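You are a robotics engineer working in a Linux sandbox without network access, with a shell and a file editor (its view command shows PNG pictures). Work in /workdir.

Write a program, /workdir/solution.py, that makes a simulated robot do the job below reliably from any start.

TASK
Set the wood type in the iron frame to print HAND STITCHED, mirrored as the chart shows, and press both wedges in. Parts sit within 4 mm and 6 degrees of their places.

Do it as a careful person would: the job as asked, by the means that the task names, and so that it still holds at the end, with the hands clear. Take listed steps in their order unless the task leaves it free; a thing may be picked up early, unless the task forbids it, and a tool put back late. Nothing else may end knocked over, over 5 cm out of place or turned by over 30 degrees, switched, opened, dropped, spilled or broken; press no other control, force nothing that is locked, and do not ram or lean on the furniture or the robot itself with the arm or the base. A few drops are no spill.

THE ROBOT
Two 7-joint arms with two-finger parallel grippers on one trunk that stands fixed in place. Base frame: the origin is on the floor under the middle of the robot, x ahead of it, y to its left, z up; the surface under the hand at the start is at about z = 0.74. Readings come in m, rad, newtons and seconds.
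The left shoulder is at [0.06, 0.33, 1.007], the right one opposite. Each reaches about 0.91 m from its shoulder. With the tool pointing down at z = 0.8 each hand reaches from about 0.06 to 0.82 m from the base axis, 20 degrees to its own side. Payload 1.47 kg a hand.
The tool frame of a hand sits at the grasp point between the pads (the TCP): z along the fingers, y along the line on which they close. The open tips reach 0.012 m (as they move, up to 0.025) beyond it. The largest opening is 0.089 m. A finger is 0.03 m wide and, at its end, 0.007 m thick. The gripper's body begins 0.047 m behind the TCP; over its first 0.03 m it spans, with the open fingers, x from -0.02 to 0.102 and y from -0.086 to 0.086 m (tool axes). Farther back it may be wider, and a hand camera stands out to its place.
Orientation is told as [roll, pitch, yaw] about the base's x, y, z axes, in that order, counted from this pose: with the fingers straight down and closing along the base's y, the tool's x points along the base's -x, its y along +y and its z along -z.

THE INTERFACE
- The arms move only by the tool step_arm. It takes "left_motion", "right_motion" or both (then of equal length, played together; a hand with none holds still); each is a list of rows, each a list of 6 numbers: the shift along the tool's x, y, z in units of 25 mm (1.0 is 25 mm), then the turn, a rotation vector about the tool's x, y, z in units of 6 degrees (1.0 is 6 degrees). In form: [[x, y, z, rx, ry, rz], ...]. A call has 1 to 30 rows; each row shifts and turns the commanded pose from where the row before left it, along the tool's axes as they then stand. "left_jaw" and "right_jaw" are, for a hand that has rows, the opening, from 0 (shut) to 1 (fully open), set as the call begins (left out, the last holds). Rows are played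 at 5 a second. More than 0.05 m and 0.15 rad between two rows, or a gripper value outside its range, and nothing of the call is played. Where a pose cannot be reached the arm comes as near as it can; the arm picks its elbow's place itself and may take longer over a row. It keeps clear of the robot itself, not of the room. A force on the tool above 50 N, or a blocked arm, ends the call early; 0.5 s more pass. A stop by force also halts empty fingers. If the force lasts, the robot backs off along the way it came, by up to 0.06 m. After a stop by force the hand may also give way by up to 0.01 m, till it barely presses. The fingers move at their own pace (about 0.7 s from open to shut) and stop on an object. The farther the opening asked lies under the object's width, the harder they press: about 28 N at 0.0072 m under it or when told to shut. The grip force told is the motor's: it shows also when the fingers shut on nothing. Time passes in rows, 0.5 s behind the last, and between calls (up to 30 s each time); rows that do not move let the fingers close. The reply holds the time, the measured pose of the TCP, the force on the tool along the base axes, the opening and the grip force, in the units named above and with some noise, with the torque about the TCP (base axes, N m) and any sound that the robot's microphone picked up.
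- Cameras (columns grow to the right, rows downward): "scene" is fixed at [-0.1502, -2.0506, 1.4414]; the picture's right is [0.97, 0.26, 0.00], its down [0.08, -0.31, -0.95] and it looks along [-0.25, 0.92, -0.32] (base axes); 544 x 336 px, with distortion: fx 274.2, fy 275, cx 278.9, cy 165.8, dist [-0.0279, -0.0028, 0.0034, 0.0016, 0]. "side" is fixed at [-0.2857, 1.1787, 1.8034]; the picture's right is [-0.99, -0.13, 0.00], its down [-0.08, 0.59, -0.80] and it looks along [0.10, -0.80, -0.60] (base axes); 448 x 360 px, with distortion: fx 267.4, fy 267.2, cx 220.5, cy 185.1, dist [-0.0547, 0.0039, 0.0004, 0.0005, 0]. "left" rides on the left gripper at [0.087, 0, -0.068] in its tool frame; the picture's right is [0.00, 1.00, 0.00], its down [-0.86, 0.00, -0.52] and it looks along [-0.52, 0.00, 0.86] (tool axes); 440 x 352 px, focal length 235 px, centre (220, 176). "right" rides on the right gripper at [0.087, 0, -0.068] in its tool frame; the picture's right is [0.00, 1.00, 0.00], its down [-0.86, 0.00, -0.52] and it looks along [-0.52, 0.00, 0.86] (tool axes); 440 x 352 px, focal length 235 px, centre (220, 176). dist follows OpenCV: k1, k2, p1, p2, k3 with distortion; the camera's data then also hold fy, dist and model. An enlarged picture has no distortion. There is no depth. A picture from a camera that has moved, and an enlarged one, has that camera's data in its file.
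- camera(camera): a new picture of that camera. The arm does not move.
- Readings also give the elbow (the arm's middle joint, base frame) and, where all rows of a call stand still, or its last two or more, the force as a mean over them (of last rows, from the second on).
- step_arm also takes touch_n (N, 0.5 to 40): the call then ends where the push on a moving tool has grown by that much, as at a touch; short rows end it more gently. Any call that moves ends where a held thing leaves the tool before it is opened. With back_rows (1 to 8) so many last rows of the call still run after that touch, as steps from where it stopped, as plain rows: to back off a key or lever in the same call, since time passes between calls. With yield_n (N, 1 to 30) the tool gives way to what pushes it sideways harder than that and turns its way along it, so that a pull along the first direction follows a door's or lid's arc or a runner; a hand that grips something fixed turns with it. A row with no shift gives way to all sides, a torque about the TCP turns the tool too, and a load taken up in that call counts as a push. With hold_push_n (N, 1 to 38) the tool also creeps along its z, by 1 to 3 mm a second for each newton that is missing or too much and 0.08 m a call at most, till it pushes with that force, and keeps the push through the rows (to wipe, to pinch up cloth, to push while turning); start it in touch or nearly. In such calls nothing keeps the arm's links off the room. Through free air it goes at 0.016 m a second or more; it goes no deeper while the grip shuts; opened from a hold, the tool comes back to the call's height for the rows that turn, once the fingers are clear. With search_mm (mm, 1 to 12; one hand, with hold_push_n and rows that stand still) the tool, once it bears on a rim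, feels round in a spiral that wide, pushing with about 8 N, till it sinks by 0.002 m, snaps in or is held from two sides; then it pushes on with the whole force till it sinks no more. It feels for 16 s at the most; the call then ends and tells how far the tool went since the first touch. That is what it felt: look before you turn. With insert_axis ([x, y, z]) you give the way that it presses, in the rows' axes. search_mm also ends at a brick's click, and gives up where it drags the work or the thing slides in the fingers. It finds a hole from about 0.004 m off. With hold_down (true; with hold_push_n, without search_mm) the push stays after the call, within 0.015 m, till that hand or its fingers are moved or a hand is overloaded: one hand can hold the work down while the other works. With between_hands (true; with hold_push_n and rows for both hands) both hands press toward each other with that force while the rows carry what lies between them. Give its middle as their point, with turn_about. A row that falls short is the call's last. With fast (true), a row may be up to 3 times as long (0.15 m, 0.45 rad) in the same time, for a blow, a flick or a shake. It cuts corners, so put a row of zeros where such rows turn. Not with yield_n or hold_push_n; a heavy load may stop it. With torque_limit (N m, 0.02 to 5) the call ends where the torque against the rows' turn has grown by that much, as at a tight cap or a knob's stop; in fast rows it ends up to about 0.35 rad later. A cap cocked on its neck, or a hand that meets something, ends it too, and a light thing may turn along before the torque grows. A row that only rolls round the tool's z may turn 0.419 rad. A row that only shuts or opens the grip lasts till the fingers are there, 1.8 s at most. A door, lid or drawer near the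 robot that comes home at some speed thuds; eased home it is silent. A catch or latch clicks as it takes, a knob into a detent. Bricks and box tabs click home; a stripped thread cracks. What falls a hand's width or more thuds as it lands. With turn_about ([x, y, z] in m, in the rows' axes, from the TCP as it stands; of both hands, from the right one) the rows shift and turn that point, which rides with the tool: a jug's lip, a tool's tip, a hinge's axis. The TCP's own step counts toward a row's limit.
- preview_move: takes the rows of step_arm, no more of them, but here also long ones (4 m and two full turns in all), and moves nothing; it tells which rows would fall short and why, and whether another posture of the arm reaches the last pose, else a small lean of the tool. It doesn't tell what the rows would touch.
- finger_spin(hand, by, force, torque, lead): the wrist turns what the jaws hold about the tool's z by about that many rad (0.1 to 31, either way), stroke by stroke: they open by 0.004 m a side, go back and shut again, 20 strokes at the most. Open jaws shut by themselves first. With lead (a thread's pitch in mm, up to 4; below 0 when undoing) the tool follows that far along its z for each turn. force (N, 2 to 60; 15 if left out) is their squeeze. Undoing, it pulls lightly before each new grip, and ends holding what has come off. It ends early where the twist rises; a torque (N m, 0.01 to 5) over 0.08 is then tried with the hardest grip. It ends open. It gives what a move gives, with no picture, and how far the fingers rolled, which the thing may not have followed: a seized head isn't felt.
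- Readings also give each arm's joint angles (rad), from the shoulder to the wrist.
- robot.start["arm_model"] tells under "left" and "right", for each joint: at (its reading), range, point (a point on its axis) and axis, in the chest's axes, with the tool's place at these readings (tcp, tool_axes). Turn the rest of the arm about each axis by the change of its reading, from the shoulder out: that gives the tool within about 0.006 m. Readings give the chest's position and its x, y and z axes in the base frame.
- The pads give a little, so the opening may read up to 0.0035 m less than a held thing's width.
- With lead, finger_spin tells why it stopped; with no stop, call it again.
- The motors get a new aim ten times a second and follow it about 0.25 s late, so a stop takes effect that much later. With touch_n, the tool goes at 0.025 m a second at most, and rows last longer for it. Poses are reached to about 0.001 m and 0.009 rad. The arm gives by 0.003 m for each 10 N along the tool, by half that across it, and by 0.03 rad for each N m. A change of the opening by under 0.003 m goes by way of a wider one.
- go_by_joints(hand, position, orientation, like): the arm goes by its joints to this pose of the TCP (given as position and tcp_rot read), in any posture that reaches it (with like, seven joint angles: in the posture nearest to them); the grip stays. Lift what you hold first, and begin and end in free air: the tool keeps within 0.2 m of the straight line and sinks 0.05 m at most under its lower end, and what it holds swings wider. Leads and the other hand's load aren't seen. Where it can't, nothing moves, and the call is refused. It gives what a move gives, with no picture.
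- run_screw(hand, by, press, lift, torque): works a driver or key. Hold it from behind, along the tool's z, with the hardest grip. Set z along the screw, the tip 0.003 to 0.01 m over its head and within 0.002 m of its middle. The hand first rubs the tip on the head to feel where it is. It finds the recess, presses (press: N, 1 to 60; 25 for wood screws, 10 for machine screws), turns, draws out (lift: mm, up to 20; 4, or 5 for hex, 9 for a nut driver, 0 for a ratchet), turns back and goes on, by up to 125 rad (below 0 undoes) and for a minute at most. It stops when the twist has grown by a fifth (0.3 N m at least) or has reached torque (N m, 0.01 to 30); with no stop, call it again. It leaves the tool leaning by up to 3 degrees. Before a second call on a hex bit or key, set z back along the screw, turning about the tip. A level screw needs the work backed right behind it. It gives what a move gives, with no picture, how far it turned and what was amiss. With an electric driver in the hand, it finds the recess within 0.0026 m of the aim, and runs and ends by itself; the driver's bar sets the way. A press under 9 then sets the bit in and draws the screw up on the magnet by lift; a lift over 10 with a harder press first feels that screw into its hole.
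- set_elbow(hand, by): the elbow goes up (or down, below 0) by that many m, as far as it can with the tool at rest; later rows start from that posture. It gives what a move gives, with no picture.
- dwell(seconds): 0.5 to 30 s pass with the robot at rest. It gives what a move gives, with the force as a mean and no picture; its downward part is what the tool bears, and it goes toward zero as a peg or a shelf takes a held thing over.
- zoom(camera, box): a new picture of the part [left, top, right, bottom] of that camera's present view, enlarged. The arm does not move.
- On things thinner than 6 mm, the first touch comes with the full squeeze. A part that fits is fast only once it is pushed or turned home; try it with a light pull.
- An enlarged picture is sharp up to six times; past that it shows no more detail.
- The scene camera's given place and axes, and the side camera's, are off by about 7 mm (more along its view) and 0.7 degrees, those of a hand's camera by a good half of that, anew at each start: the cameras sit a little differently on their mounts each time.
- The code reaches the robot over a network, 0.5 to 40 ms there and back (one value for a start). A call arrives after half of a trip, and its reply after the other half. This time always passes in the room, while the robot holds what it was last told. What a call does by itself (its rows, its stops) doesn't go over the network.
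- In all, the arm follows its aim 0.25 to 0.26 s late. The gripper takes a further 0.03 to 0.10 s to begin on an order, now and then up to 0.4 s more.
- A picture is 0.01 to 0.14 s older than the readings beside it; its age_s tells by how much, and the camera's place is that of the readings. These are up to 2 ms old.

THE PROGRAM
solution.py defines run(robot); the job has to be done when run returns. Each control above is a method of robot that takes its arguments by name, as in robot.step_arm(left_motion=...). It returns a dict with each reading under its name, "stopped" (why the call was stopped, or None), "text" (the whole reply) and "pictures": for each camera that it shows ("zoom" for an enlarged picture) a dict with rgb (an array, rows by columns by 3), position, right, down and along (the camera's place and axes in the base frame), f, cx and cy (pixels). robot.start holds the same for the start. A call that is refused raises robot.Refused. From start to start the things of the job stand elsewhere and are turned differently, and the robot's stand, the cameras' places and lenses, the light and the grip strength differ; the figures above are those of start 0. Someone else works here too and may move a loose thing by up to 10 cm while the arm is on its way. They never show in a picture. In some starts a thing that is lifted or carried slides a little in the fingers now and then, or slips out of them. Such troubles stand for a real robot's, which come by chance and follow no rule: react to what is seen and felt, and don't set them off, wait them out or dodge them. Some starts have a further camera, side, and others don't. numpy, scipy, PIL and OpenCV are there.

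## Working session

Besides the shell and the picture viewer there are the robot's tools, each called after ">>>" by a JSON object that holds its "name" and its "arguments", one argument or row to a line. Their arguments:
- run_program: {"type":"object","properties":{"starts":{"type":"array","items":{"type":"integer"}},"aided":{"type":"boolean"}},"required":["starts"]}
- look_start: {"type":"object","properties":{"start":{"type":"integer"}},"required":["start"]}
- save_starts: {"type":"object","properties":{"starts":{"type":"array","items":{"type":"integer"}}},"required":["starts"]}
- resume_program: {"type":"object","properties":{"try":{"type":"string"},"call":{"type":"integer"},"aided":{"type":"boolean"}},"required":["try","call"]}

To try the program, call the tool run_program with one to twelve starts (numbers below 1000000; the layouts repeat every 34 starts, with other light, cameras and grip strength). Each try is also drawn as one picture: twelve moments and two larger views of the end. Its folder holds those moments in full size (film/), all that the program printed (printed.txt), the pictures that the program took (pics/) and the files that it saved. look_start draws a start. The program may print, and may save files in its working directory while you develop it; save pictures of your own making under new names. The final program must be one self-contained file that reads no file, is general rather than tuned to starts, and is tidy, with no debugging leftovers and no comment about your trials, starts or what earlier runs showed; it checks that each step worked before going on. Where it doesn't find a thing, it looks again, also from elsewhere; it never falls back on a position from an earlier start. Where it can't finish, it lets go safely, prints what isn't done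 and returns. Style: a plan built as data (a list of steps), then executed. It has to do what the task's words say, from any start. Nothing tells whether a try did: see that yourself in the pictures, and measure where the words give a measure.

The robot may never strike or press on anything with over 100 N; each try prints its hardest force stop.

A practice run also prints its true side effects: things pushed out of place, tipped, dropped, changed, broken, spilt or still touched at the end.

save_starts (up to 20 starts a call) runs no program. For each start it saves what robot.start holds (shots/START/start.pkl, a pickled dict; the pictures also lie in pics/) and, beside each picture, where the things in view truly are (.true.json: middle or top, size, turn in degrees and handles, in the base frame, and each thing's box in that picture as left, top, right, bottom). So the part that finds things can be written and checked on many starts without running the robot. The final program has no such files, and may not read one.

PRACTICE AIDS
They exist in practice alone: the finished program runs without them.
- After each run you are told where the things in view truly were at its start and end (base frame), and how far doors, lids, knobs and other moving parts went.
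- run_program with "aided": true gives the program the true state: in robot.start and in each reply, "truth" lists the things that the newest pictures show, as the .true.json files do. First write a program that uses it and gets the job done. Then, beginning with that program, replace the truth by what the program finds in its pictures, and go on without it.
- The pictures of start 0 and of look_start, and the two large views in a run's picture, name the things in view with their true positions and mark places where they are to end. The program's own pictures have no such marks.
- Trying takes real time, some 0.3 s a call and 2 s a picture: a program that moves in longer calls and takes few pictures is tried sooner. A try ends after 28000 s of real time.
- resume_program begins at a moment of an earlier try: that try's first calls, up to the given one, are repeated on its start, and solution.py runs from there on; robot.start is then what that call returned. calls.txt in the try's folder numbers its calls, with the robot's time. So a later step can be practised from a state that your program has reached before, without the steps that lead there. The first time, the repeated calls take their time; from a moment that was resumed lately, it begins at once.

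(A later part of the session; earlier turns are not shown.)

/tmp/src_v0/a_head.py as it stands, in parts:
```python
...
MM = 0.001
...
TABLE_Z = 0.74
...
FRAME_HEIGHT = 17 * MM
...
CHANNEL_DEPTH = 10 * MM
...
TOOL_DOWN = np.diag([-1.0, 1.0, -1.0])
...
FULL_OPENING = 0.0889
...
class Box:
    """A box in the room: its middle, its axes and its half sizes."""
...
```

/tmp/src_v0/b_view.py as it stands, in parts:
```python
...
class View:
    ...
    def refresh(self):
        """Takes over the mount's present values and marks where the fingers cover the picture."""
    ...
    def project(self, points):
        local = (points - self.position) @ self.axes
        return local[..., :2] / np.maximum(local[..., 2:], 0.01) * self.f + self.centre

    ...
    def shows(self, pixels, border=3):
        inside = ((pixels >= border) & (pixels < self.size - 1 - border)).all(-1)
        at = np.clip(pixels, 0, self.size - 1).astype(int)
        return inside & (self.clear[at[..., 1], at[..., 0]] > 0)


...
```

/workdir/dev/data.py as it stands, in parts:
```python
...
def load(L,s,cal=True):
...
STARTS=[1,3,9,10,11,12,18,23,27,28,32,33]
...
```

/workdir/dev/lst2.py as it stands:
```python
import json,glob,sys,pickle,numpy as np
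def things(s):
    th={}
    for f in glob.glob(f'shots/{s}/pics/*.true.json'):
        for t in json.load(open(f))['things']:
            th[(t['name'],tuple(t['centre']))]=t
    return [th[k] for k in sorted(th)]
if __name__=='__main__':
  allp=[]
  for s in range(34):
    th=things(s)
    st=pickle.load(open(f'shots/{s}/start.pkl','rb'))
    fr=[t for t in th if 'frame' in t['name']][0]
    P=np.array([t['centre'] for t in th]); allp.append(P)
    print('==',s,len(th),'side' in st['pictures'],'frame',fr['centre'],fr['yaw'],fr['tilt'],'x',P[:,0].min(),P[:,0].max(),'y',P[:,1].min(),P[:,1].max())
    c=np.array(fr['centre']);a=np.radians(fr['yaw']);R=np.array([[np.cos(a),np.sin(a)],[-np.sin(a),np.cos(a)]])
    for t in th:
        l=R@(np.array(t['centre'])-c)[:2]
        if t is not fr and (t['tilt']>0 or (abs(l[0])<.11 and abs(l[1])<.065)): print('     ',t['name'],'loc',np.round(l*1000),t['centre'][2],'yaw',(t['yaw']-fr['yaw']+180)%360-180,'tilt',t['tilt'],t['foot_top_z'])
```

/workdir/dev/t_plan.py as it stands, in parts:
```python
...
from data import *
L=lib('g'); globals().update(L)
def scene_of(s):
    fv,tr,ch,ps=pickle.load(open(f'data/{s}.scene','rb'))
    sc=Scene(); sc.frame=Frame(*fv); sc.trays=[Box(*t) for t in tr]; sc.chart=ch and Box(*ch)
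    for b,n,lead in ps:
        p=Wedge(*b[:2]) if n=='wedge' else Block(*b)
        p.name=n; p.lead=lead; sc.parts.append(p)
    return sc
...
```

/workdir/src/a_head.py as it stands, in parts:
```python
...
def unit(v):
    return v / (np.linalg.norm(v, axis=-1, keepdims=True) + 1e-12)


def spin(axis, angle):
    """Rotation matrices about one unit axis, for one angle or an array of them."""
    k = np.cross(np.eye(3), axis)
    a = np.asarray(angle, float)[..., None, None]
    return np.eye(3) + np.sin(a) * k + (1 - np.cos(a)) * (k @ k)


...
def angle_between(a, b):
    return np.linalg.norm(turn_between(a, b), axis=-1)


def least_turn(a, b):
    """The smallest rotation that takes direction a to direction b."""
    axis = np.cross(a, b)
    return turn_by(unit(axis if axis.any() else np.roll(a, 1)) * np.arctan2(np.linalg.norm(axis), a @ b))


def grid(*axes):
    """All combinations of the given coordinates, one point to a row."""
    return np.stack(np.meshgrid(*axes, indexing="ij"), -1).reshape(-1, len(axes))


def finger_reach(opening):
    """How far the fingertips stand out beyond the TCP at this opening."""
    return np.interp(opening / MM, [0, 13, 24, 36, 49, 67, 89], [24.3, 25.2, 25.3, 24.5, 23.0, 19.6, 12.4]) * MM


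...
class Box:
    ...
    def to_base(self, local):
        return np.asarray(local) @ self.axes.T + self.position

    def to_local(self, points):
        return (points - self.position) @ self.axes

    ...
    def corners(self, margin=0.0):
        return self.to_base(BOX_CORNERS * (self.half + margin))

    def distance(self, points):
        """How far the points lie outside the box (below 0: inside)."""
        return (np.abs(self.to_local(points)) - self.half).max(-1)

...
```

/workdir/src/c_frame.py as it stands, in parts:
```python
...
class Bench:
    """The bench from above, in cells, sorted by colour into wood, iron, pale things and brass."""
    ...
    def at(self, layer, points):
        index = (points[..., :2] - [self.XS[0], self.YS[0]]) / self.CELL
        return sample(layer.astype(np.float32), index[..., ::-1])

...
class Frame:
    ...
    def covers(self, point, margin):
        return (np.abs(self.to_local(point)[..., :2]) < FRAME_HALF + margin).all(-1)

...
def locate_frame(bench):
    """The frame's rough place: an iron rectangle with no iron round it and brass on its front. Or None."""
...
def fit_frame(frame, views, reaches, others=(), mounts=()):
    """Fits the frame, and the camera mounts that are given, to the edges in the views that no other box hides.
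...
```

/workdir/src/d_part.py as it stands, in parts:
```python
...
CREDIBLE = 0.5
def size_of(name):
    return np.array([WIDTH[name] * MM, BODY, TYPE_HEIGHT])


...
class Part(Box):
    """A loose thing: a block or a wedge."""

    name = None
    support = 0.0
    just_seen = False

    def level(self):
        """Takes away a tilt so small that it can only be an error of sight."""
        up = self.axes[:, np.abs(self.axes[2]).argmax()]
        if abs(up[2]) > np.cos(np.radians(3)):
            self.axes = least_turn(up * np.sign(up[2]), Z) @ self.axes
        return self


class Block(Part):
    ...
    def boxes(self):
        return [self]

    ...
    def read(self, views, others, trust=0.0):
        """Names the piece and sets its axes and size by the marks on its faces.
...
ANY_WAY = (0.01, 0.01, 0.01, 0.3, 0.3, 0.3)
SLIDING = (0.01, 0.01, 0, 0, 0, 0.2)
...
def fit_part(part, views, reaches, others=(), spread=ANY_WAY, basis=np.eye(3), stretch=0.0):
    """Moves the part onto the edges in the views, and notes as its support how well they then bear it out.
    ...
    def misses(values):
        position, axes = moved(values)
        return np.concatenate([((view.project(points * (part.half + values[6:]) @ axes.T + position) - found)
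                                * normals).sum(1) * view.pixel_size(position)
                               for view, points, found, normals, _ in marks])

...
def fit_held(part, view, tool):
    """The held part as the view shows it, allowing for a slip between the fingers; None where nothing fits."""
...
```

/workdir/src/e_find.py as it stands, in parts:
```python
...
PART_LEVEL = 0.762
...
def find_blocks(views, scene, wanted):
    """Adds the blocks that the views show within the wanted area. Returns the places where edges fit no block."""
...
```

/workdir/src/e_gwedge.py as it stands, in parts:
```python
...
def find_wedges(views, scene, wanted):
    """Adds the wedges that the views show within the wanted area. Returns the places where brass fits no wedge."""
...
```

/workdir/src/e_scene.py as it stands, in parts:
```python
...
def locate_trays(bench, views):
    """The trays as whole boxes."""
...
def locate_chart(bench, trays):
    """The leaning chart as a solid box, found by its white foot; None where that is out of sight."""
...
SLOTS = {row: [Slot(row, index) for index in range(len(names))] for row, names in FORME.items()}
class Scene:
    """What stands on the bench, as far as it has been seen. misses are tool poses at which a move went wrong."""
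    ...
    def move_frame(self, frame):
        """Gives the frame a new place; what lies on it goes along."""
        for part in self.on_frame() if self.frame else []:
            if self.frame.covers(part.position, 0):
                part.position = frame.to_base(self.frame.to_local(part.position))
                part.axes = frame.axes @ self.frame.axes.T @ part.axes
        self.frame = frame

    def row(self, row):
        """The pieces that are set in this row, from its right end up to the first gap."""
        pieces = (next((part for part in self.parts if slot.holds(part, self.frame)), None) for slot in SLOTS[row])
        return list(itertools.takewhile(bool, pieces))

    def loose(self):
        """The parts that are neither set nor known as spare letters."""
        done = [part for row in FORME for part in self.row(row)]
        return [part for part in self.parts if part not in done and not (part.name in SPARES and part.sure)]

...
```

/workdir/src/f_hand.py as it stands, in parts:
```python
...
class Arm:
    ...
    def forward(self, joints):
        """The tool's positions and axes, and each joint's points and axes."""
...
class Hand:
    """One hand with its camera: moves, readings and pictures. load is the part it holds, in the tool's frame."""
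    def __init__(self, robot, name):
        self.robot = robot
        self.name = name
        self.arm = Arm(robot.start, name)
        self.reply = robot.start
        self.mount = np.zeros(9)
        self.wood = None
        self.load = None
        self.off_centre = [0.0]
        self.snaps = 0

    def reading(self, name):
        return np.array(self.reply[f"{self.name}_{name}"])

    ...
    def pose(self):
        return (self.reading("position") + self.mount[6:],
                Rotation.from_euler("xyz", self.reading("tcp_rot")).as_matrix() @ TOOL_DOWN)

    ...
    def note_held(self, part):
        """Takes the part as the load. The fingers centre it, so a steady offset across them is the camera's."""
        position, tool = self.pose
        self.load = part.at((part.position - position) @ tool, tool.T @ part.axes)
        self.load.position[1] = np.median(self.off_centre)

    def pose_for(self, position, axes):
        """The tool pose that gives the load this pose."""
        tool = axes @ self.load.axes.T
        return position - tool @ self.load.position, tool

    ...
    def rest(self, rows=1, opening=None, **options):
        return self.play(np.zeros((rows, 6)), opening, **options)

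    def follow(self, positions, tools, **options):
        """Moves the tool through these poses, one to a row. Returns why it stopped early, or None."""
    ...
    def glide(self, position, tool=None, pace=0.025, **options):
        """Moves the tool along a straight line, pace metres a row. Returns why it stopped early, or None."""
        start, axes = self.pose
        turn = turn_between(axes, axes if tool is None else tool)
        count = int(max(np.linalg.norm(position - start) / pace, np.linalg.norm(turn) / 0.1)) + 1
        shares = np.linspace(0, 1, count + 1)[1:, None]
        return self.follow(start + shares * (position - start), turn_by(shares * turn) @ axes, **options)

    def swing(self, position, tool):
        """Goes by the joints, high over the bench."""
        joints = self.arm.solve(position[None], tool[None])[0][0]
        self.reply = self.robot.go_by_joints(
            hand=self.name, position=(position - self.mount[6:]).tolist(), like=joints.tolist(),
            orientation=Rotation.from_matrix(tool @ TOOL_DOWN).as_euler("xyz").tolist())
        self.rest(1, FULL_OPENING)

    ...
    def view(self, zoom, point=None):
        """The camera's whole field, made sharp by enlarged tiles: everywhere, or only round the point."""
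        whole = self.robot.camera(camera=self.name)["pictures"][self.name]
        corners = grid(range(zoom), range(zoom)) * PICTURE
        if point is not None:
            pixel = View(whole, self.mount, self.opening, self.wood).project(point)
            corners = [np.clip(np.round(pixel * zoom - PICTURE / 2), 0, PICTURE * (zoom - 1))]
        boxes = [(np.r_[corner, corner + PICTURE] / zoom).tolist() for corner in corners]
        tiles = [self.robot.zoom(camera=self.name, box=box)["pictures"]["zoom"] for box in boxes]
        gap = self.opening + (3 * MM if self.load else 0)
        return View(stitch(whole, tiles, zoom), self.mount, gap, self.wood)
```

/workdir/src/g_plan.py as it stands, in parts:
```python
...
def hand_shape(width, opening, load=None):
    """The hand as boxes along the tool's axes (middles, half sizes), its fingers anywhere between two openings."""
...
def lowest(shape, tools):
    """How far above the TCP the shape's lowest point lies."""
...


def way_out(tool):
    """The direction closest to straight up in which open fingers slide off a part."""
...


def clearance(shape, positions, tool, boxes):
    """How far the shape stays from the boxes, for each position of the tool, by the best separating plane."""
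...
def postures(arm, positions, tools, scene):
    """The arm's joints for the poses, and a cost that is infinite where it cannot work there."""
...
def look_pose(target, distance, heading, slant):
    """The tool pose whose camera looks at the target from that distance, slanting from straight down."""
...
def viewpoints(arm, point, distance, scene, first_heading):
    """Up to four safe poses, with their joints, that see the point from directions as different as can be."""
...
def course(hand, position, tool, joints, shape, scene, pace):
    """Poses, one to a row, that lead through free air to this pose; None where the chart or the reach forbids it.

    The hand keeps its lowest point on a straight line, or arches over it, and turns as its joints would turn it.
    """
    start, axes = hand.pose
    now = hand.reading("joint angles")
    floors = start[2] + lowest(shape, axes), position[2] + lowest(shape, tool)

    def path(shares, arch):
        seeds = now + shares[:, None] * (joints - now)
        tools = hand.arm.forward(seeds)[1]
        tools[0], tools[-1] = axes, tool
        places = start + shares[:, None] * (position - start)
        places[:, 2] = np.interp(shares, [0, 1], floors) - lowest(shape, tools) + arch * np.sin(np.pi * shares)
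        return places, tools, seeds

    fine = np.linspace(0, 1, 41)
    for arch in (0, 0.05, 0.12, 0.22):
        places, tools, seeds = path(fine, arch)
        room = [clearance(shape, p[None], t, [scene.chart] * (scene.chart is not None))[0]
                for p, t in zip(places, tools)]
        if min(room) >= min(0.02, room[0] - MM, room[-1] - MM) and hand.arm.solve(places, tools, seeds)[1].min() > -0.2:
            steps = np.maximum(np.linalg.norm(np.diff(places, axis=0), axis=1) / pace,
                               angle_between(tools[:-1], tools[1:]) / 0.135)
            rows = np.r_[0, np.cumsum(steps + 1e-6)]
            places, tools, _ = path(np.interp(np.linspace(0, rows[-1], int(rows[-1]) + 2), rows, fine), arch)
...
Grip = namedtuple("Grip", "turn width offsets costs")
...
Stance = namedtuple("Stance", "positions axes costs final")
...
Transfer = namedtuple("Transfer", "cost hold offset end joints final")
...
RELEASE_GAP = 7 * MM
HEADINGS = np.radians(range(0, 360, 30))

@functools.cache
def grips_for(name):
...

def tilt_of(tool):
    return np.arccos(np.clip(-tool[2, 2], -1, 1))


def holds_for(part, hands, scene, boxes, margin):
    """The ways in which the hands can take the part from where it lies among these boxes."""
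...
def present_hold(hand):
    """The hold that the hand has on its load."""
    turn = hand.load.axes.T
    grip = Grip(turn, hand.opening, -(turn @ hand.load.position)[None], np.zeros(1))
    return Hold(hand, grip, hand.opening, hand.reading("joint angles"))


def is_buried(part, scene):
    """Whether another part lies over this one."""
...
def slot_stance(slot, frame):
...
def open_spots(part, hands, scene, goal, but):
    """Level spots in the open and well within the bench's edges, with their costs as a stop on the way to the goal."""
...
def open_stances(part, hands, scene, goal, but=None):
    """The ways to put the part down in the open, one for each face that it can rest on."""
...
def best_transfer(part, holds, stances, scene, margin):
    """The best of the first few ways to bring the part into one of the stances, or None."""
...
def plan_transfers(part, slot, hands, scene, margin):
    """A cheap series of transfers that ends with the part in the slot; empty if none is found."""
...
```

```bash
cd /workdir && cat > /tmp/t.py <<'EOF'
import sys; sys.path.insert(0,'dev')
from t_plan import *
for s in STARTS:
    sc=scene_of(s)
    c=sc.chart
    if c: 
        top=c.to_base([[-c.half[0]+.01,0,c.half[2]],[c.half[0],0,c.half[2]]])
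        print(s,'chart foot',top[0],'top',top[1],'half',c.half, [round(float(c.distance(look_pose(np.array([.73,y,.74]),.32,np.pi,0)[0])),2) for y in(-.41,-.12,.12,.41)])
    else: print(s,None)
print(look_pose(np.array([.73,0,.74]),.32,np.pi,0))
EOF
python /tmp/t.py; cat runs/009_start7/printed.txt | head -60
```

```text
1 None
3 chart foot [ 0.74 -0.01  0.74] top [ 0.89 -0.01  1.02] half [0.17 0.25 0.1 ] [0.15, 0.15, 0.15, 0.16]
9 chart foot [ 0.83 -0.05  0.74] top [ 0.98 -0.04  1.02] half [0.17 0.25 0.1 ] [0.24, 0.23, 0.22, 0.21]
10 chart foot [0.84 0.15 0.74] top [0.99 0.16 1.02] half [0.17 0.24 0.1 ] [0.32, 0.24, 0.23, 0.23]
11 chart foot [0.84 0.05 0.74] top [0.99 0.02 1.02] half [0.17 0.28 0.1 ] [0.2, 0.2, 0.25, 0.3]
12 chart foot [ 0.84 -0.09  0.74] top [ 0.99 -0.08  1.02] half [0.17 0.25 0.1 ] [0.25, 0.23, 0.22, 0.27]
18 chart foot [ 0.77 -0.02  0.74] top [ 0.92 -0.01  1.02] half [0.17 0.26 0.1 ] [0.2, 0.18, 0.16, 0.18]
23 chart foot [ 0.86 -0.02  0.74] top [ 1.01 -0.01  1.02] half [0.17 0.33 0.1 ] [0.28, 0.26, 0.24, 0.23]
27 chart foot [ 0.84 -0.    0.74] top [0.99 0.02 1.02] half [0.17 0.26 0.1 ] [0.29, 0.25, 0.21, 0.17]
28 chart foot [0.82 0.08 0.74] top [0.97 0.07 1.02] half [0.17 0.25 0.1 ] [0.25, 0.21, 0.22, 0.23]
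32 None
33 chart foot [0.84 0.03 0.74] top [0.99 0.05 1.02] half [0.17 0.26 0.1 ] [0.27, 0.25, 0.22, 0.2]
(array([0.69, 0.  , 0.96]), array([[ 0.86, -0.  ,  0.52],
       [-0.  , -1.  , -0.  ],
       [ 0.52,  0.  , -0.86]]))
```

```bash
cd /workdir && ls src && cat runs/009_start7/log.txt | grep -v '^left\|^right\|^chest\|^time' | cut -c1-150 | head -70; python - <<'EOF'
import sys; sys.path.insert(0,'dev')
from lst2 import things
import numpy as np
for s in range(34):
    d=[(t['name'][7],t['centre'][2],t['tilt']) for t in things(s) if t['name'][:8] in('letter k','letter l','letter r') and (t['tilt'] or abs(t['centre'][2]-.768)>.002)]
    if d: print(s,d)
EOF
```

```text
a_head.py
b_view.py
c_frame.py
d_part.py
e_find.py
e_gwedge.py
e_scene.py
f_hand.py
g_plan.py
[ 0.61  0.03 -1.58] 0.9277188328912467 [array([-3.92, -0.85, -4.19, -5.34, -7.68,  2.44, -0.24, -0.73,  0.77]), array([-2.87,  0.51, 10.49,  1.77,  5.
H left a 0 at pick None [ 0.56  0.26 -0.33]
  grip 0.0239 27.7 [-0.1 -0.1  0.1]
  hover [ 0.22 -0.6  18.27] [-3.01 -1.98 -1.69]
  hover [-0.38  0.1  18.07] [ 5.   -2.01  7.3 ] 0.0239
  down stopped in row 7 (left hand): the force on the tool changed by as much as was asked; the commanded pose now lies on the row's line, as far alon
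  rest [0.11 0.6  8.97] [-0.4 -0.6  0.2]
  slide stopped in row 8 (left hand): the force on the tool changed by as much as was asked; the commanded pose now lies on the row's line, as far alo
  rest [0.21 0.72 9.37] [ 0.5  0.  -1.2]
  open 0.0308 [3.21 0.72 9.27] [ 0.  -0.3  0.9]
A left a 0 at pick None [-0.15  1.75  0.37]
  grip 0.0237 27.4 [0.1 1.  0. ]
  hover [ 0.32  0.49 17.57] [ 2.   -0.01  2.3 ]
  hover [ 0.02  0.49 18.27] [ 2.   -0.02 -7.7 ] 0.0237
  down stopped in row 12 (left hand): the force on the tool changed by as much as was asked; the commanded pose now lies on the row's line, as far alo
  rest [-0.08  0.09  0.47] [ 0.7 -0.2  0.6]
  slide stopped in row 8 (left hand): the force on the tool changed by as much as was asked; the commanded pose now lies on the row's line, as far alo
  rest [0.52 0.31 1.57] [-0.2 -0.1  0. ]
  open 0.0308 [4.22 0.01 1.77] [-0.01  1.2  -0.4 ]
N right a 0 at pick None [0.43 0.3  1.29]
  grip 0.024 28.1 [-0.3  0.4  0.5]
  hover [-0.44  0.08 18.49] [-0.01 -2.   -1.7 ]
  hover [ 0.96 -0.32 16.79] [0.02 5.   3.3 ] 0.024
  down stopped in row 10 (right hand): the force on the tool changed by as much as was asked; the commanded pose now lies on the row's line, as far al
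  rest [-0.14 -0.12  1.19] [-0.3  0.3  0.5]
  slide stopped in row 7 (right hand): the force on the tool changed by as much as was asked; the commanded pose now lies on the row's line, as far al
  rest [-1.14 -0.41  1.79] [-0.1  0.1 -0.4]
  open 0.0305 [ 1.86 -0.41  1.89] [ 0.4  0.4 -0.2]
D left a 0 at pick None [0.39 0.1  1.07]
  grip 0.0239 27.3 [-0.1  0.3  0.5]
  hover [ 0.32 -0.73 17.37] [ 2.   -0.01  0.3 ]
  hover [ 0.32  0.37 17.67] [-7.    0.04  0.3 ] 0.0239
  down stopped in row 6 (left hand): the force on the tool changed by as much as was asked; the commanded pose now lies on the row's line, as far alon
  rest [ 0.01  0.67 10.37] [-0.1 -0.4  0.3]
  slide stopped in row 9 (left hand): the force on the tool changed by as much as was asked; the commanded pose now lies on the row's line, as far alo
  rest [ 1.61  1.09 11.07] [-0.7 -0.1 -0.6]
  open 0.0309 [ 4.61  1.09 11.07] [0.1 0.  0.4]
sprig right a 0 at pick None [-1.54  0.23 -0.31]
  grip 0.024 27.7 [ 0.3  0.1 -0.1]
  hover [-0.44 -0.81 17.79] [-2.01 -1.99 -1.69]
  hover [ 0.06 -0.41 17.99] [3.01 3.99 5.31] 0.024
  down stopped in row 11 (right hand): the force on the tool changed by as much as was asked; the commanded pose now lies on the row's line, as far al
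  rest [-0.04  0.09 -0.21] [ 0.7 -0.3  0.8]
  slide stopped in row 7 (right hand): the force on the tool changed by as much as was asked; the commanded pose now lies on the row's line, as far al
  rest [ 0.56 -0.49  0.79] [-1.    0.49 -1.3 ]
  open 0.0307 [4.46 0.02 0.79] [-0.4 -0.2  0. ]
wedge left a 0 at pick None [ 1.67 -1.55  3.77]
  grip 0.0148 28.0 [-0.4 -1.   8. ]
  hover [-0.09  1.36 17.07] [0.01 4.   5.3 ]
  hover [-0.38 -0.94 18.47] [ 0.03  4.   -2.7 ] 0.0148
  down stopped in row 8 (left hand): the force on the tool changed by as much as was asked; the commanded pose now lies on the row's line, as far alon
  rest [-0.58 -0.64  7.67] [-2.6   0.19  0.4 ]
  open 0.0309 [ 0.22 -1.04  7.57] [-1.09 -1.31  0.2 ]
  knob stopped in row 12 (left hand): the force on the tool changed by as much as was asked; the commanded pose now lies on the row's line, as far alo
  push 3 None [0.01 0.3  0.77] [-1.   0.1  3.9] []
  push 6 None [0.11 0.3  0.67] [-3.2  1.8  7.7] []
  push 10 None [0.21 0.4  0.67] [-4.7  0.5 10.7] []
  push 15 None [0.41 0.41 0.67] [-6.5  3.3 16.6] []
  push 20 None [0.51 0.41 0.67] [-8.7  4.7 20.7] []
  push 25 None [0.51 0.51 0.67] [-11.9   5.4  25.8] []
  push 30 None [0.51 0.51 0.57] [-15.3   6.3  30.4] []
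  push 36 None [0.51 0.61 0.57] [-18.2   7.2  36.3] []
S right a 0 at pick None [0.97 0.13 0.29]
  grip 0.0239 27.6 [ 0.1 -0.9 -0.5]
  hover [ 1.33 -0.59 17.89] [0.01 2.   2.3 ]
  hover [-0.58  0.4  18.09] [0.01 2.   2.3 ] 0.0239
  down stopped in row 12 (right hand): the force on the tool changed by as much as was asked; the commanded pose now lies on the row's line, as far al
  rest [0.72 0.31 0.69] [-0.2 -0.6  0.5]
  slide stopped in row 7 (right hand): the force on the tool changed by as much as was asked; the commanded pose now lies on the row's line, as far al
  rest [1.62 0.53 1.59] [-0.6  0.5 -0.2]
```

```bash
cd /workdir && python - <<'EOF'
import re
def sub(f,a,b):
    s=open(f).read(); assert s.count(a)==1,(f,a,s.count(a)); open(f,'w').write(s.replace(a,b))
# hand
sub('src/f_hand.py','''        self.load = None
        self.off_centre = [0.0]
''','''        self.load = self.grip = None
        self.off_centre = [0.0]
''')
sub('src/f_hand.py','''        """Takes the part as the load. The fingers centre it, so a steady offset across them is the camera's."""
        position, tool = self.pose
        self.load = part.at((part.position - position) @ tool, tool.T @ part.axes)
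        self.load.position[1] = np.median(self.off_centre)
''','''        """Takes the part as the load. The pads square and centre it, so a steady offset across them is the camera's."""
        position, tool = self.pose
        axes = tool.T @ part.axes
        self.load = part.at((part.position - position) @ tool, least_turn(axes @ self.grip.turn[:, 1], Y) @ axes)
        self.load.position[1] = np.median(self.off_centre)

    def look_at_load(self):
        """Sees how the load sits between the fingers now. Returns the view."""
        position, tool = self.pose
        view = self.view(2, self.held.position)
        seen = fit_held(self.held, view, tool)
        if seen:
            self.off_centre.append((seen.position - position) @ tool[:, 1])
            self.note_held(seen)
        return view
''')
sub('src/f_hand.py','''        gap = self.opening + (3 * MM if self.load else 0)
''','''        gap = self.opening + (3 * MM if self.load else 0)
''')
# plan
sub('src/g_plan.py','''    grip = Grip(turn, hand.opening, -(turn @ hand.load.position)[None], np.zeros(1))''',
'''    grip = Grip(turn, hand.grip.width, -(turn @ hand.load.position)[None], np.zeros(1))''')
sub('src/g_plan.py','''    The hand keeps its lowest point on a straight line, or arches over it, and turns as its joints would turn it.
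''','''    The hand keeps its lowest point on a straight line, or bows towards the shoulder, and turns as its joints would.
''')
sub('src/g_plan.py','''
    def path(shares, arch):
        seeds = now + shares[:, None] * (joints - now)
        tools = hand.arm.forward(seeds)[1]
        tools[0], tools[-1] = axes, tool
        places = start + shares[:, None] * (position - start)
        places[:, 2] = np.interp(shares, [0, 1], floors) - lowest(shape, tools) + arch * np.sin(np.pi * shares)
        return places, tools, seeds
''','''    inward = unit(hand.arm.shoulder - (start + position) / 2)

    def path(shares, arch):
        seeds = now + shares[:, None] * (joints - now)
        tools = hand.arm.forward(seeds)[1]
        tools[0], tools[-1] = axes, tool
        places = start + shares[:, None] * (position - start)
        places[:, 2] = np.interp(shares, [0, 1], floors) - lowest(shape, tools)
        return places + arch * np.sin(np.pi * shares)[:, None] * inward, tools, seeds
''')
sub('src/g_plan.py','''    for arch in (0, 0.05, 0.12, 0.22):''','''    for arch in (0, 0.05, 0.1, 0.16, 0.24):''')
s=open('src/g_plan.py').read()
a=s.index('@functools.cache'); b=s.index('def tilt_of')
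s=s[:a]+'''def pinches(middle, half, across):
    """The grips that close along this direction on a box about the middle, with the pads well on its faces."""
    along_face = np.cross(across, np.roll(across, 1) if across[2] else Z)
    sides = np.array([along_face, np.cross(across, along_face)])
    spans = np.linalg.norm(sides * half, axis=1)
    width = 2 * np.linalg.norm(across * half)
    face = grid(*np.linspace(-0.92, 0.92, 12) * spans[:, None]) @ sides
    tips = grid(np.arange(-36, 37, 2), [0], np.arange(-27, 16, 2)) * MM
    for sign, angle in itertools.product((1, -1), np.radians(range(0, 360, 15))):
        along = spin(across, angle) @ along_face
        turn = np.column_stack([np.cross(sign * across, along), sign * across, along])
        x, _, z = np.moveaxis(face @ turn - tips[:, None], -1, 0)
        covered = (np.abs(x) < 14 * MM) & (z < -MM) & (z > -28 * MM)
        contact = covered.mean(1) * 4 * spans.prod() / MM ** 2
        lever = np.linalg.norm(covered @ face, axis=1) / np.maximum(covered.sum(1), 1)
        costs = 90 / np.maximum(contact, 1) + lever / 0.02 + np.abs(tips[:, 0]) / 0.06
        keep = (contact > 38) & (z.min(1) > -60 * MM) & (tips[:, 2] < (face @ turn)[:, 2].max())
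        yield Grip(turn, width, middle + (tips[keep] - finger_reach(width) * Z) @ turn.T, costs[keep])


@functools.cache
def grips_for(name):
    """Every grip on two opposite faces of a piece, or on a wedge's body or knob."""
    if name != "wedge":
        return [grip for across in np.eye(3) for grip in pinches(np.zeros(3), size_of(name) / 2, across)]
    body = Box([0, 0, -5 * MM], np.eye(3), np.array([7.8, 12, 6]) * MM)
    grips = [grip for across in (X, Y) for grip in pinches(body.position, body.half, across)]
    for across in spin(Z, np.radians([45, 135])) @ X:
        for turn, width, offsets, costs in pinches(12 * MM * Z, np.array([7.4, 7.4, 5]) * MM, across):
            keep = clearance(hand_shape(width, width), offsets, turn, [body]) > 1.5 * MM
            keep &= np.abs(offsets @ turn[:, 0] - 12 * MM * turn[2, 0]) < 11 * MM
            grips += [Grip(turn, width, offsets[keep], costs[keep] + 4)] * bool(keep.any())
    return grips


'''+s[b:]
open('src/g_plan.py','w').write(s)
EOF
cat > src/h_bench.py <<'EOF'
# ---------------------------------------------------------------- getting about and looking round

PARKING = np.array([0.36, 0.48, 1.02])
FACING_OUT = spin(Z, np.pi) @ TOOL_DOWN
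SURVEY_SPOTS = [(x, 0.41) for x in (0.34, 0.47, 0.6, 0.73)] + [(x, 0.12) for x in (0.73, 0.6, 0.47, 0.34)]
HOVER = 0.06
# How far round a place to look: for a thing that has stayed there, for one that may have gone, or everywhere.
CLOSE_BY, ROUND_ABOUT, EVERYWHERE = 0.035, 0.125, np.inf


class Setback(Exception):
    """Something did not go as planned. If it has a place, that place has to be looked at again."""

    def __init__(self, reason, place=None, radius=CLOSE_BY):
        super().__init__(reason)
        self.place, self.radius = place, radius


class Scout:
    """Brings the hands about through free air, one at a time, and keeps the scene up to date with their cameras."""

    def __init__(self, robot):
        self.hands = [Hand(robot, name) for name in ("left", "right")]
        self.scene = Scene()
        self.puzzles = []
        self.headings = itertools.count(np.pi, 0.9)

    def rise(self, hand):
        """Lifts the hand, and what it holds, above everything on the bench."""
        position, tool = hand.pose
        way = Z if hand.load else way_out(tool)
        lack = self.scene.ceiling - position[2] - lowest(hand_shape(hand.opening, hand.opening, hand.load), tool)
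        if lack > 3 * MM:
            hand.glide(position + way * lack / way[2], pace=0.012)

    def travel(self, hand, position, tool, joints, opening=None):
        """Brings the tool to a pose above the parts; the other hand makes way."""
        for other in self.hands:
            if other is not hand:
                self.park(other)
        self.fly(hand, position, tool, joints, opening)

    def fly(self, hand, position, tool, joints, opening):
        self.rise(hand)
        widths = sorted([hand.opening, opening or hand.opening])
        path = course(hand, position, tool, joints, hand_shape(*widths, hand.load), self.scene,
                      0.03 if hand.load else 0.045)
        stopped = "there is no free way" if path is None else hand.follow(*path, opening=opening)
        if hand.load and hand.opening < hand.grip.width - 6 * MM:
            hand.load = None
            raise Setback("the load slipped out", hand.pose[0], ROUND_ABOUT)
        if stopped or np.linalg.norm(hand.pose[0] - position) > 8 * MM or angle_between(hand.pose[1], tool) > 0.08:
            self.scene.misses.append((position, tool))
            raise Setback(f"the {hand.name} hand did not get through: {stopped}")

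    def hover(self, hand, place, tool, joints, opening=None):
        """Brings the tool to where it can come straight down to this pose."""
        way = Z if hand.load else way_out(tool)
        width = opening or hand.opening
        lack = self.scene.ceiling - place[2] - lowest(hand_shape(width, width, hand.load), tool)
        self.travel(hand, place + way * max(HOVER, lack / way[2]), tool, joints, opening)

    def park(self, hand):
        """Takes the empty hand out of the way, and into a good posture."""
        spot = PARKING * [1, hand.arm.side, 1]
        if np.linalg.norm(hand.pose[0] - spot) < 0.02:
            return
        if hand.pose[0][2] < 0.95:
            self.rise(hand)
            position = hand.pose[0]
            inward = (hand.arm.shoulder - position) * [1, 1, 0]
            hand.glide(position + inward * max(1 - 0.45 / np.linalg.norm(inward), 0) + Z * max(0.95 - position[2], 0),
                       pace=0.04)
        hand.swing(spot, FACING_OUT)

    def views_of(self, hand, point, distance, look):
        """What look() gives from up to four sides of the point."""
        views = []
        for position, tool, joints in viewpoints(hand.arm, point, distance, self.scene, next(self.headings)):
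            self.travel(hand, position, tool, joints, FULL_OPENING)
            views.append(look())
        return views

    def survey(self):
        """Looks over the whole bench, finds the frame and the furniture, and sets the cameras right by the frame."""
        scene, views = self.scene, []
        for hand in self.hands:
            self.park(hand)
        for hand in self.hands:
            for x, y in SURVEY_SPOTS:
                hand.swing(*look_pose(np.array([x, y * hand.arm.side, TABLE_Z]), 0.32, np.pi, 0))
                views.append(hand.view(3))
            hand.wood = np.median([view.wood for view in views[-len(SURVEY_SPOTS):]], 0)
            self.park(hand)
        bench = Bench(views, TABLE_Z + FRAME_HEIGHT)
        frame = locate_frame(bench)
        if frame is None:
            raise Setback("the frame is not in sight")
        scene.trays = locate_trays(bench, views)
        scene.chart = locate_chart(Bench(views, TABLE_Z), scene.trays)
        close = [view for hand in self.hands
                 for view in self.views_of(hand, frame.position, 0.22, functools.partial(hand.view, 2))]
        over = [view for view in views if view.shows(view.project(frame.position))]
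        frame, share = fit_frame(frame, over + close, np.array([12, 12, 8, 5, 3, 2, 1.2, 1.2]) * MM,
                                 mounts=[hand.mount for hand in self.hands])
        for view in views + close:
            view.refresh()
        if share < 0.4:
            raise Setback("the frame is not seen clearly")
        scene.move_frame(frame)
        scene.trays = locate_trays(Bench(views, TABLE_Z + FRAME_HEIGHT), views)
        self.puzzles = self.take_stock(views + close, frame.position, EVERYWHERE)

    def explore(self, place, radius):
        """Looks at a place from several sides, and takes stock there."""
        if radius == EVERYWHERE:
            return self.survey()
        point = np.r_[place[:2], PART_LEVEL]
        for hand in sorted(self.hands, key=lambda hand: np.linalg.norm(hand.arm.shoulder - point)):
            views = self.views_of(hand, point, 0.16 + radius, functools.partial(
                hand.view, 3, point if radius <= CLOSE_BY else None))
            if len(views) > 1:
                if self.scene.frame.covers(point, radius):
                    self.sight_frame(views)
                self.puzzles = self.take_stock(views, point, radius) + self.puzzles
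                return

    def sight_frame(self, views, load=None):
        """Follows the frame where it has shifted."""
        others = [box for part in self.scene.parts + [load] * bool(load) for box in part.boxes()]
        for reaches in ([3, 2, 1.2, 1.2], [10, 8, 5, 3, 2, 1.2, 1.2]):
            frame, share = fit_frame(self.scene.frame, views, np.array(reaches) * MM, others)
            if share > 0.4:
                return self.scene.move_frame(frame)
        raise Setback("the frame is not where it was", self.scene.frame.position, EVERYWHERE)

    def confirm(self, part, views, spread=SLIDING):
        """Whether the views show the part at about its place; if so it takes over what they show."""
        others = self.scene.boxes(but=part)
        seen = fit_part(copy.copy(part), views, np.array([3, 2, 1.2, 0.8]) * MM, others, spread)
        seen.read(views, others, trust=min(part.lead, 25))
        packed = any(slot.holds(seen, self.scene.frame) for row in SLOTS.values() for slot in row)
        if seen.credit < (0.35 if packed else CREDIBLE):
            return False
        vars(part).update(vars(seen.level()))
        return True

    def take_stock(self, views, point, radius):
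        """Brings the parts round the point up to date. Returns the places that stay unexplained."""
        def wanted(points):
            free = True if scene.chart is None else scene.chart.distance(points) > 0
            return free & (np.linalg.norm((points - point)[..., :2], axis=-1) < radius) & (np.abs(points[..., 1]) < 0.6)

        scene = self.scene
        for part in [part for part in scene.parts if wanted(part.position)]:
            if not (part.sure and self.confirm(part, views, ANY_WAY)):
                scene.parts.remove(part)
        puzzles = find_blocks(views, scene, wanted)
        puzzles = find_wedges(views, scene, wanted) + puzzles
        for part in scene.parts:
            if wanted(part.position) and radius < EVERYWHERE:
                part.just_seen = True
        return puzzles


EOF
cat > src/i_job.py <<'EOF'
# ---------------------------------------------------------------- handling the parts

# The room that the hand wants round it; the second is for when nothing else will do.
MARGINS = (1.2 * MM, -1.5 * MM)


class Worker(Scout):
    """Takes parts up, puts them down and sets them in the frame."""

    def pick(self, part, move):
        """Takes the part as planned. Returns False, with empty fingers, where it lies otherwise than was thought."""
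        hand, grip, opening, joints = move.hold
        expected, just_seen = copy.copy(part), part.just_seen
        self.hover(hand, part.to_base(move.offset), part.axes @ grip.turn, joints, opening)
        seen = self.confirm(part, [hand.view(2, part.position)])
        part.just_seen = False
        if not seen and not just_seen:
            raise Setback(f"{part.name} is not where it was", part.position, ROUND_ABOUT)
        if (part.name != expected.name or np.linalg.norm(part.position - expected.position) > 4 * MM
                or angle_between(part.axes, expected.axes) > 0.15):
            return False
        place, tool = part.to_base(move.offset), part.axes @ grip.turn
        stopped = (hand.glide(place + way_out(tool) * 0.03, tool, touch_n=6)
                   or hand.glide(place, tool, pace=0.005, touch_n=5))
        if stopped and np.linalg.norm(hand.pose[0] - place) > 2.5 * MM:
            self.scene.misses.append((place, tool))
            raise Setback(f"the fingers did not get round {part.name}", part.position)
        hand.rest(3, 0.0)
        if abs(hand.opening - grip.width) > (3 * MM if part.sure else 7 * MM):
            hand.rest(3, max(opening, hand.opening + 5 * MM))
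            self.scene.misses.append((place, tool))
            part.lead = 0.0
            raise Setback(f"the fingers did not close on {part.name}", part.position)
        self.scene.parts.remove(part)
        hand.grip = grip
        hand.note_held(part)
        return True

    def carry(self, hand, move):
        """Brings the load over the move's end and sees how it sits in the fingers there."""
        self.hover(hand, *hand.pose_for(move.end.position, move.end.axes), move.joints)
        return hand.look_at_load()

    def way_for_load(self, hand, stances):
        return best_transfer(hand.held, [present_hold(hand)], stances, self.scene, -0.5 * MM)

    def release(self, hand, end):
        """Lets go of the load, which is to rest like end, draws back and sees that it does."""
        part = hand.load.at(np.r_[hand.held.position[:2], end.position[2]], end.axes)
        part.just_seen = part.pressed = False
        hand.rest(3, hand.grip.width + RELEASE_GAP)
        hand.load = None
        self.scene.parts.append(part)
        position, tool = hand.pose
        hand.glide(position + way_out(tool) * HOVER, pace=0.012)
        view = hand.view(2, part.position)
        if self.scene.frame.covers(part.position, 0):
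            self.sight_frame([view])
        if not self.confirm(part, [view]):
            raise Setback(f"{part.name} does not rest as it was put", part.position)

    def lower(self, hand, move, insist=False):
        """Puts the load down in the open. Unless it is to insist, it keeps the load where that lands too high."""
        place, tool = hand.pose_for(move.end.position, move.end.axes)
        if not hand.glide(place + 0.02 * Z, tool, touch_n=6):
            hand.glide(place - 2 * MM * Z, tool, pace=0.003, touch_n=3.5)
        if hand.pose[0][2] - place[2] > 4 * MM and not insist:
            self.scene.misses.append((place, tool))
            raise Setback(f"{hand.load.name} met something on its way down", move.end.position)
        self.release(hand, move.end)

    def put_away(self, hand):
        """Puts the load down in the open, as it is held now."""
        self.rise(hand)
        hand.look_at_load()
        held, goal = hand.held, self.scene.frame.position
        move = self.way_for_load(hand, open_stances(held, [hand], self.scene, goal))
        if move is None:
            spot = next(iter(open_spots(held, [hand], self.scene, goal, None)[0]), held.position * [1, 1, 0] + TABLE_Z * Z)
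            end = held.at(spot + Z * (np.abs(held.axes[2]) @ held.half), held.axes)
            move = Transfer(0, present_hold(hand), None, end, hand.reading("joint angles"), False)
        self.carry(hand, move)
        self.lower(hand, move, insist=True)

    def aim(self, hand, slot, left, up):
        """The tool pose that has the load so far to the left of its place and so far above it."""
        frame = self.scene.frame
        axes = min(frame.axes @ slot.turns, key=lambda axes: angle_between(axes, hand.held.axes))
        return hand.pose_for(frame.to_base(slot.place + [-left, 0, up]), axes)

    def enter(self, hand, slot, left):
        """Brings the load down into the channel, so far to the left of its place."""
        def height():
            return hand.pose[0][2] - self.aim(hand, slot, left, 0)[0][2]

        over_rim = CHANNEL_DEPTH + 2.5 * MM
        for attempt in range(4):
            hand.glide(*self.aim(hand, slot, left, over_rim), pace=0.005, touch_n=5)
            if height() > over_rim + 3 * MM:
                break
            self.sight_frame([hand.look_at_load()], hand.held)
            for _ in range(3):
                place, tool = self.aim(hand, slot, left, over_rim)
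                if abs((place - hand.pose[0]) @ self.scene.frame.axes[:, 1]) < 0.35 * MM:
                    break
                hand.glide(place, tool, touch_n=5)
            hand.glide(*self.aim(hand, slot, left, MM), pace=0.002, touch_n=4)
            if attempt and 6.5 * MM < height() < over_rim:
                hand.rest(2, hold_push_n=5, search_mm=2.5)
            if height() < 5.5 * MM:
                return
        self.scene.misses.append(hand.pose)
        raise Setback(f"{slot} does not go in", self.scene.frame.to_base(slot.place))

    def insert(self, hand, slot):
        """Sets the load in its slot: type is slid up against its neighbour, a wedge is pushed into the gap."""
        frame, before = self.scene.frame, self.scene.row(slot.row)[-1:]
        lag = sum(max(SLOTS[slot.row][slot.index - 1].place[0] - frame.to_local(part.position)[0], 0) for part in before)
        if slot.name == "wedge":
            self.enter(hand, slot, lag / 2)
            hand.glide(*self.aim(hand, slot, lag / 2, -3 * MM), pace=MM, touch_n=9)
        else:
            self.enter(hand, slot, lag + 3 * MM)
            hand.glide(*self.aim(hand, slot, -0.3 * MM, MM), pace=MM, touch_n=3)
        axes = self.aim(hand, slot, 0, 0)[1] @ hand.load.axes
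        self.release(hand, hand.load.at(self.scene.frame.to_base(slot.place), axes))

    def transfer(self, part, move, slot=None):
        """Carries out one pick and place, if the part still lies and then sits in the fingers as it must for that."""
        hand, end = move.hold.hand, move.end
        if not self.pick(part, move):
            return
        view = self.carry(hand, move)
        if move.final:
            self.sight_frame([view], hand.held)
        stance = (slot_stance(slot, self.scene.frame) if move.final
                  else Stance(end.position[None], end.axes[None], np.zeros(1), False))
        if not self.way_for_load(hand, [stance]):
            self.put_away(hand)
        elif move.final:
            self.insert(hand, slot)
        else:
            self.lower(hand, move)

    def move_aside(self, parts, margins=MARGINS):
        """Moves the first of the parts that can be taken into the open. Returns whether there was one."""
        scene = self.scene
        for margin, part in itertools.product(margins, parts):
            if margin > 0 and is_buried(part, scene):
                continue
            holds = holds_for(part, self.hands, scene, scene.boxes(but=part), margin)
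            stances = open_stances(part, self.hands, scene, scene.frame.position, but=part)
            move = best_transfer(part, holds, stances, scene, MARGINS[0])
            if move:
                self.transfer(part, move)
                return True
        return False

    def push_down(self, wedge, force):
        """Presses on the wedge's knob with the shut fingertips. Returns how far above its seat it then stands."""
        knob = wedge.position * [1, 1, 0] + Z * (self.scene.frame.position[2] - CHANNEL_DEPTH + 2 * WEDGE_HALF[2])
        headings, tilts = grid(HEADINGS, np.radians([0, 15, 30])).T
        tools = spin(Z, headings) @ spin(Y, -tilts) @ TOOL_DOWN
        places = knob - tools[:, :, 2] * finger_reach(0) + tools[:, :, 0] * (0.012 * np.sign(tilts))[:, None]
        options = []
        for hand in self.hands:
            joints, costs = postures(hand.arm, places, tools, self.scene)
            costs += 10 * tilts + 0.15 * np.abs(joints - hand.reading("joint angles")).max(1)
            options += zip(costs, itertools.repeat(hand), places, tools, joints)
        cost, hand, place, tool, joints = min(options, key=lambda option: option[0])
        if not np.isfinite(cost):
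            raise Setback("the wedge is out of reach")
        self.hover(hand, place, tool, joints, 2 * MM)
        hand.glide(place + 0.012 * Z, tool, opening=0.0, touch_n=6)
        hand.glide(place - 0.0004 * force * Z, tool, pace=0.002, touch_n=force)
        height = hand.pose[0][2] - place[2]
        self.rise(hand)
        return height


# ---------------------------------------------------------------- the job

Step = namedtuple("Step", "title action tries")


class Job(Worker):
    """The steps of the job. Each does the next thing that it needs, and returns True once nothing is left to do."""

    def __init__(self, robot):
        super().__init__(robot)
        self.refused = robot.Refused
        self.doubts = []

    def look_over(self):
        self.survey()
        return True

    def read_unclear(self):
        unclear = [part for part in self.scene.parts if not part.sure and not part.just_seen]
        if unclear:
            self.explore(unclear[0].position, CLOSE_BY)
            unclear[0].just_seen = True
        return not unclear

    def seek(self):
        """Tries the next thing that may bring a missing piece to light."""
        if not self.read_unclear():
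            return
        if self.move_aside([part for part in self.scene.loose() if not part.sure and part.name not in SPARES]):
            return
        if not self.puzzles:
            return self.survey()
        place, *rest = self.puzzles
        self.explore(place, CLOSE_BY)
        self.puzzles = rest

    def clear_frame(self):
        strays = sorted(self.scene.strays(), key=lambda part: -part.position[2])
        if strays and not self.move_aside(strays):
            raise Setback("what lies in the frame cannot be taken", strays[0].position)
        return not strays

    def fill(self, slot):
        """Sets the row up to this slot."""
        scene = self.scene
        if not self.clear_frame():
            return False
        count = len(scene.row(slot.row))
        if count > slot.index:
            return True
        slot = SLOTS[slot.row][count]
        parts = [part for part in scene.loose() if part.name == slot.name and part.sure]
        if not parts:
            self.seek()
            return False
        for margin in MARGINS:
            plans = [(plan_transfers(part, slot, self.hands, scene, margin), part)
                     for part in parts if margin < 0 or not is_buried(part, scene)]
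            plans = [(moves, part) for moves, part in plans if moves]
            if plans:
                moves, part = min(plans, key=lambda plan: sum(move.cost for move in plan[0]))
                self.transfer(part, moves[0], slot)
                return False
            around = [other for other in scene.loose() if other is not parts[0] and other.name not in SPARES
                      and other.distance(parts[0].corners()).min() < 0.03]
            if self.move_aside(sorted(around, key=lambda other: other.distance(parts[0].position)), [margin]):
                return False
        raise Setback(f"there is no way to take {slot.name}", parts[0].position)

    def press(self, slot):
        """Presses the row's wedge home."""
        if not self.fill(slot):
            return False
        wedge = self.scene.row(slot.row)[slot.index]
        for force in (12, 25):
            wedge.pressed = wedge.pressed or self.push_down(wedge, force) < 0.7 * MM
        if not wedge.pressed:
            raise Setback(f"{slot} does not go home", wedge.position)
        return True

    def check(self):
        """Looks at the forme from all sides; what is amiss is put right before the next look."""
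        if not (all(self.fill(row[-2]) for row in SLOTS.values()) and all(self.press(row[-1]) for row in SLOTS.values())):
            return False
        self.explore(self.scene.frame.position, 0.1)
        return not self.scene.strays() and all(len(self.scene.row(row)) == len(SLOTS[row]) for row in SLOTS)

    def tidy_up(self):
        """Puts down what is still held, and looks again where something went wrong."""
        for hand in self.hands:
            if hand.load:
                self.put_away(hand)
        while self.doubts:
            self.explore(*self.doubts.pop())

    def perform(self, step):
        for _ in range(step.tries):
            try:
                self.tidy_up()
                if step.action(self):
                    return True
            except (Setback, self.refused) as trouble:
                print(f"While trying to {step.title}: {trouble}")
                if getattr(trouble, "place", None) is not None:
                    self.doubts.append((trouble.place, trouble.radius))
        return False

    def withdraw(self):
        """Lets go of what is still held, where it stands safely, and takes both hands clear."""
        self.doubts.clear()
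        for hand in self.hands:
            if hand.load:
                hand.glide(hand.pose[0] * [1, 1, 0] + TABLE_Z * Z, pace=0.005, touch_n=4)
                hand.rest(3, hand.grip.width + RELEASE_GAP)
                hand.load = None
            self.park(hand)
        return True


def make_plan():
    plan = [Step("look over the bench", Job.look_over, 3),
            Step("read the unclear pieces", Job.read_unclear, 12),
            Step("clear the frame", Job.clear_frame, 25)]
    for *type_slots, _ in SLOTS.values():
        plan += [Step(f"set {slot}", functools.partial(Job.fill, slot=slot), 25) for slot in type_slots]
    for *_, slot in SLOTS.values():
        plan += [Step(f"set {slot}", functools.partial(Job.fill, slot=slot), 25),
                 Step(f"press {slot}", functools.partial(Job.press, slot=slot), 6)]
    return plan + [Step("check the forme", Job.check, 25)]


def run(robot):
    job, plan = Job(robot), make_plan()
    for _ in range(3):
        undone = list(itertools.dropwhile(job.perform, plan))
        if not undone:
            break
    job.perform(Step("take the hands clear", Job.withdraw, 3))
    for step in undone:
        print("Not done:", step.title)
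    if not undone:
        print("The type is set and both wedges are pressed in.")
EOF
sed -i 's/    just_seen = False/    just_seen = pressed = False/' src/d_part.py
sed -i "s/L=lib('g')/L=lib()/" dev/t_plan.py
OMP_NUM_THREADS=1 timeout 500 python dev/t_plan.py 27 9 2>&1 | tail -50
```

```text
== start 27 frame [ 0.7  -0.09  4.62] strays ['H up=+z tilt 38 at [629. -58. 758.]']
   aside H up=+z tilt 38 at [629. -58. 758.] 72 r c6.2 w21 tiltB15
   A up=+z tilt 0 at [708. 268. 768.]  | l c4.4 w20 tiltB0 ; r c4.5 w24 tiltB0 1.4s
   N up=+z tilt 0 at [ 614. -483.  752.]  | r c3.8 w20 tiltB0 ; r c4.8 w24 tiltB0 1.1s
   sprig up=-z tilt 0 at [ 586. -126.  752.]  | r c9.1 w24 tiltB45 ; r c8.5 w24 tiltB45 ; r c7.7 w24 tiltB15 2.4s
   I up=+z tilt 0 at [726. 221. 768.]  | l c4.5 w24 tiltB0 ; r c5.6 w24 tiltB0 1.4s
   C up=+z tilt 0 at [426. 187. 751.]  | r c10.3 w24 tiltB15 1.2s
   E up=+y tilt 0 at [778. -67. 752.]  | r c5.7 w16 tiltB15 ; l c8.6 w16 tiltB60 ; r c5.0 w24 tiltB0 2.0s
   D up=+z tilt 0 at [742.  48. 752.]  | l c9.1 w24 tiltB15 0.3s
   wedge up=+z tilt 0 at [ 440. -213.  757.]  | l c11.5 w15 tiltB15 2.5s
  transfers 23 cpu 19
== start 9 frame [0.6  0.02 4.67] strays ['H up=+z tilt 37 at [577.  62. 764.]', 'C up=-x tilt 36 at [576. -25. 761.]']
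   aside H up=+z tilt 37 at [577.  62. 764.] 40 l c6.6 w21 tiltB15
   aside C up=-x tilt 36 at [576. -25. 761.] 40 l c8.4 w24 tiltB45
   S up=+x tilt 0 at [ 636. -123.  749.]  | r c4.5 w23 tiltB0 ; r c9.7 w24 tiltB60 ; r c3.9 w17 tiltB0 1.5s
   wedge up=-x tilt 0 at [ 593. -118.  749.]  | r c4.5 w24 tiltB0 ; l c12.5 w24 tiltB30 ; l c5.8 w24 tiltB0 2.7s
  transfers 21 cpu 16
```

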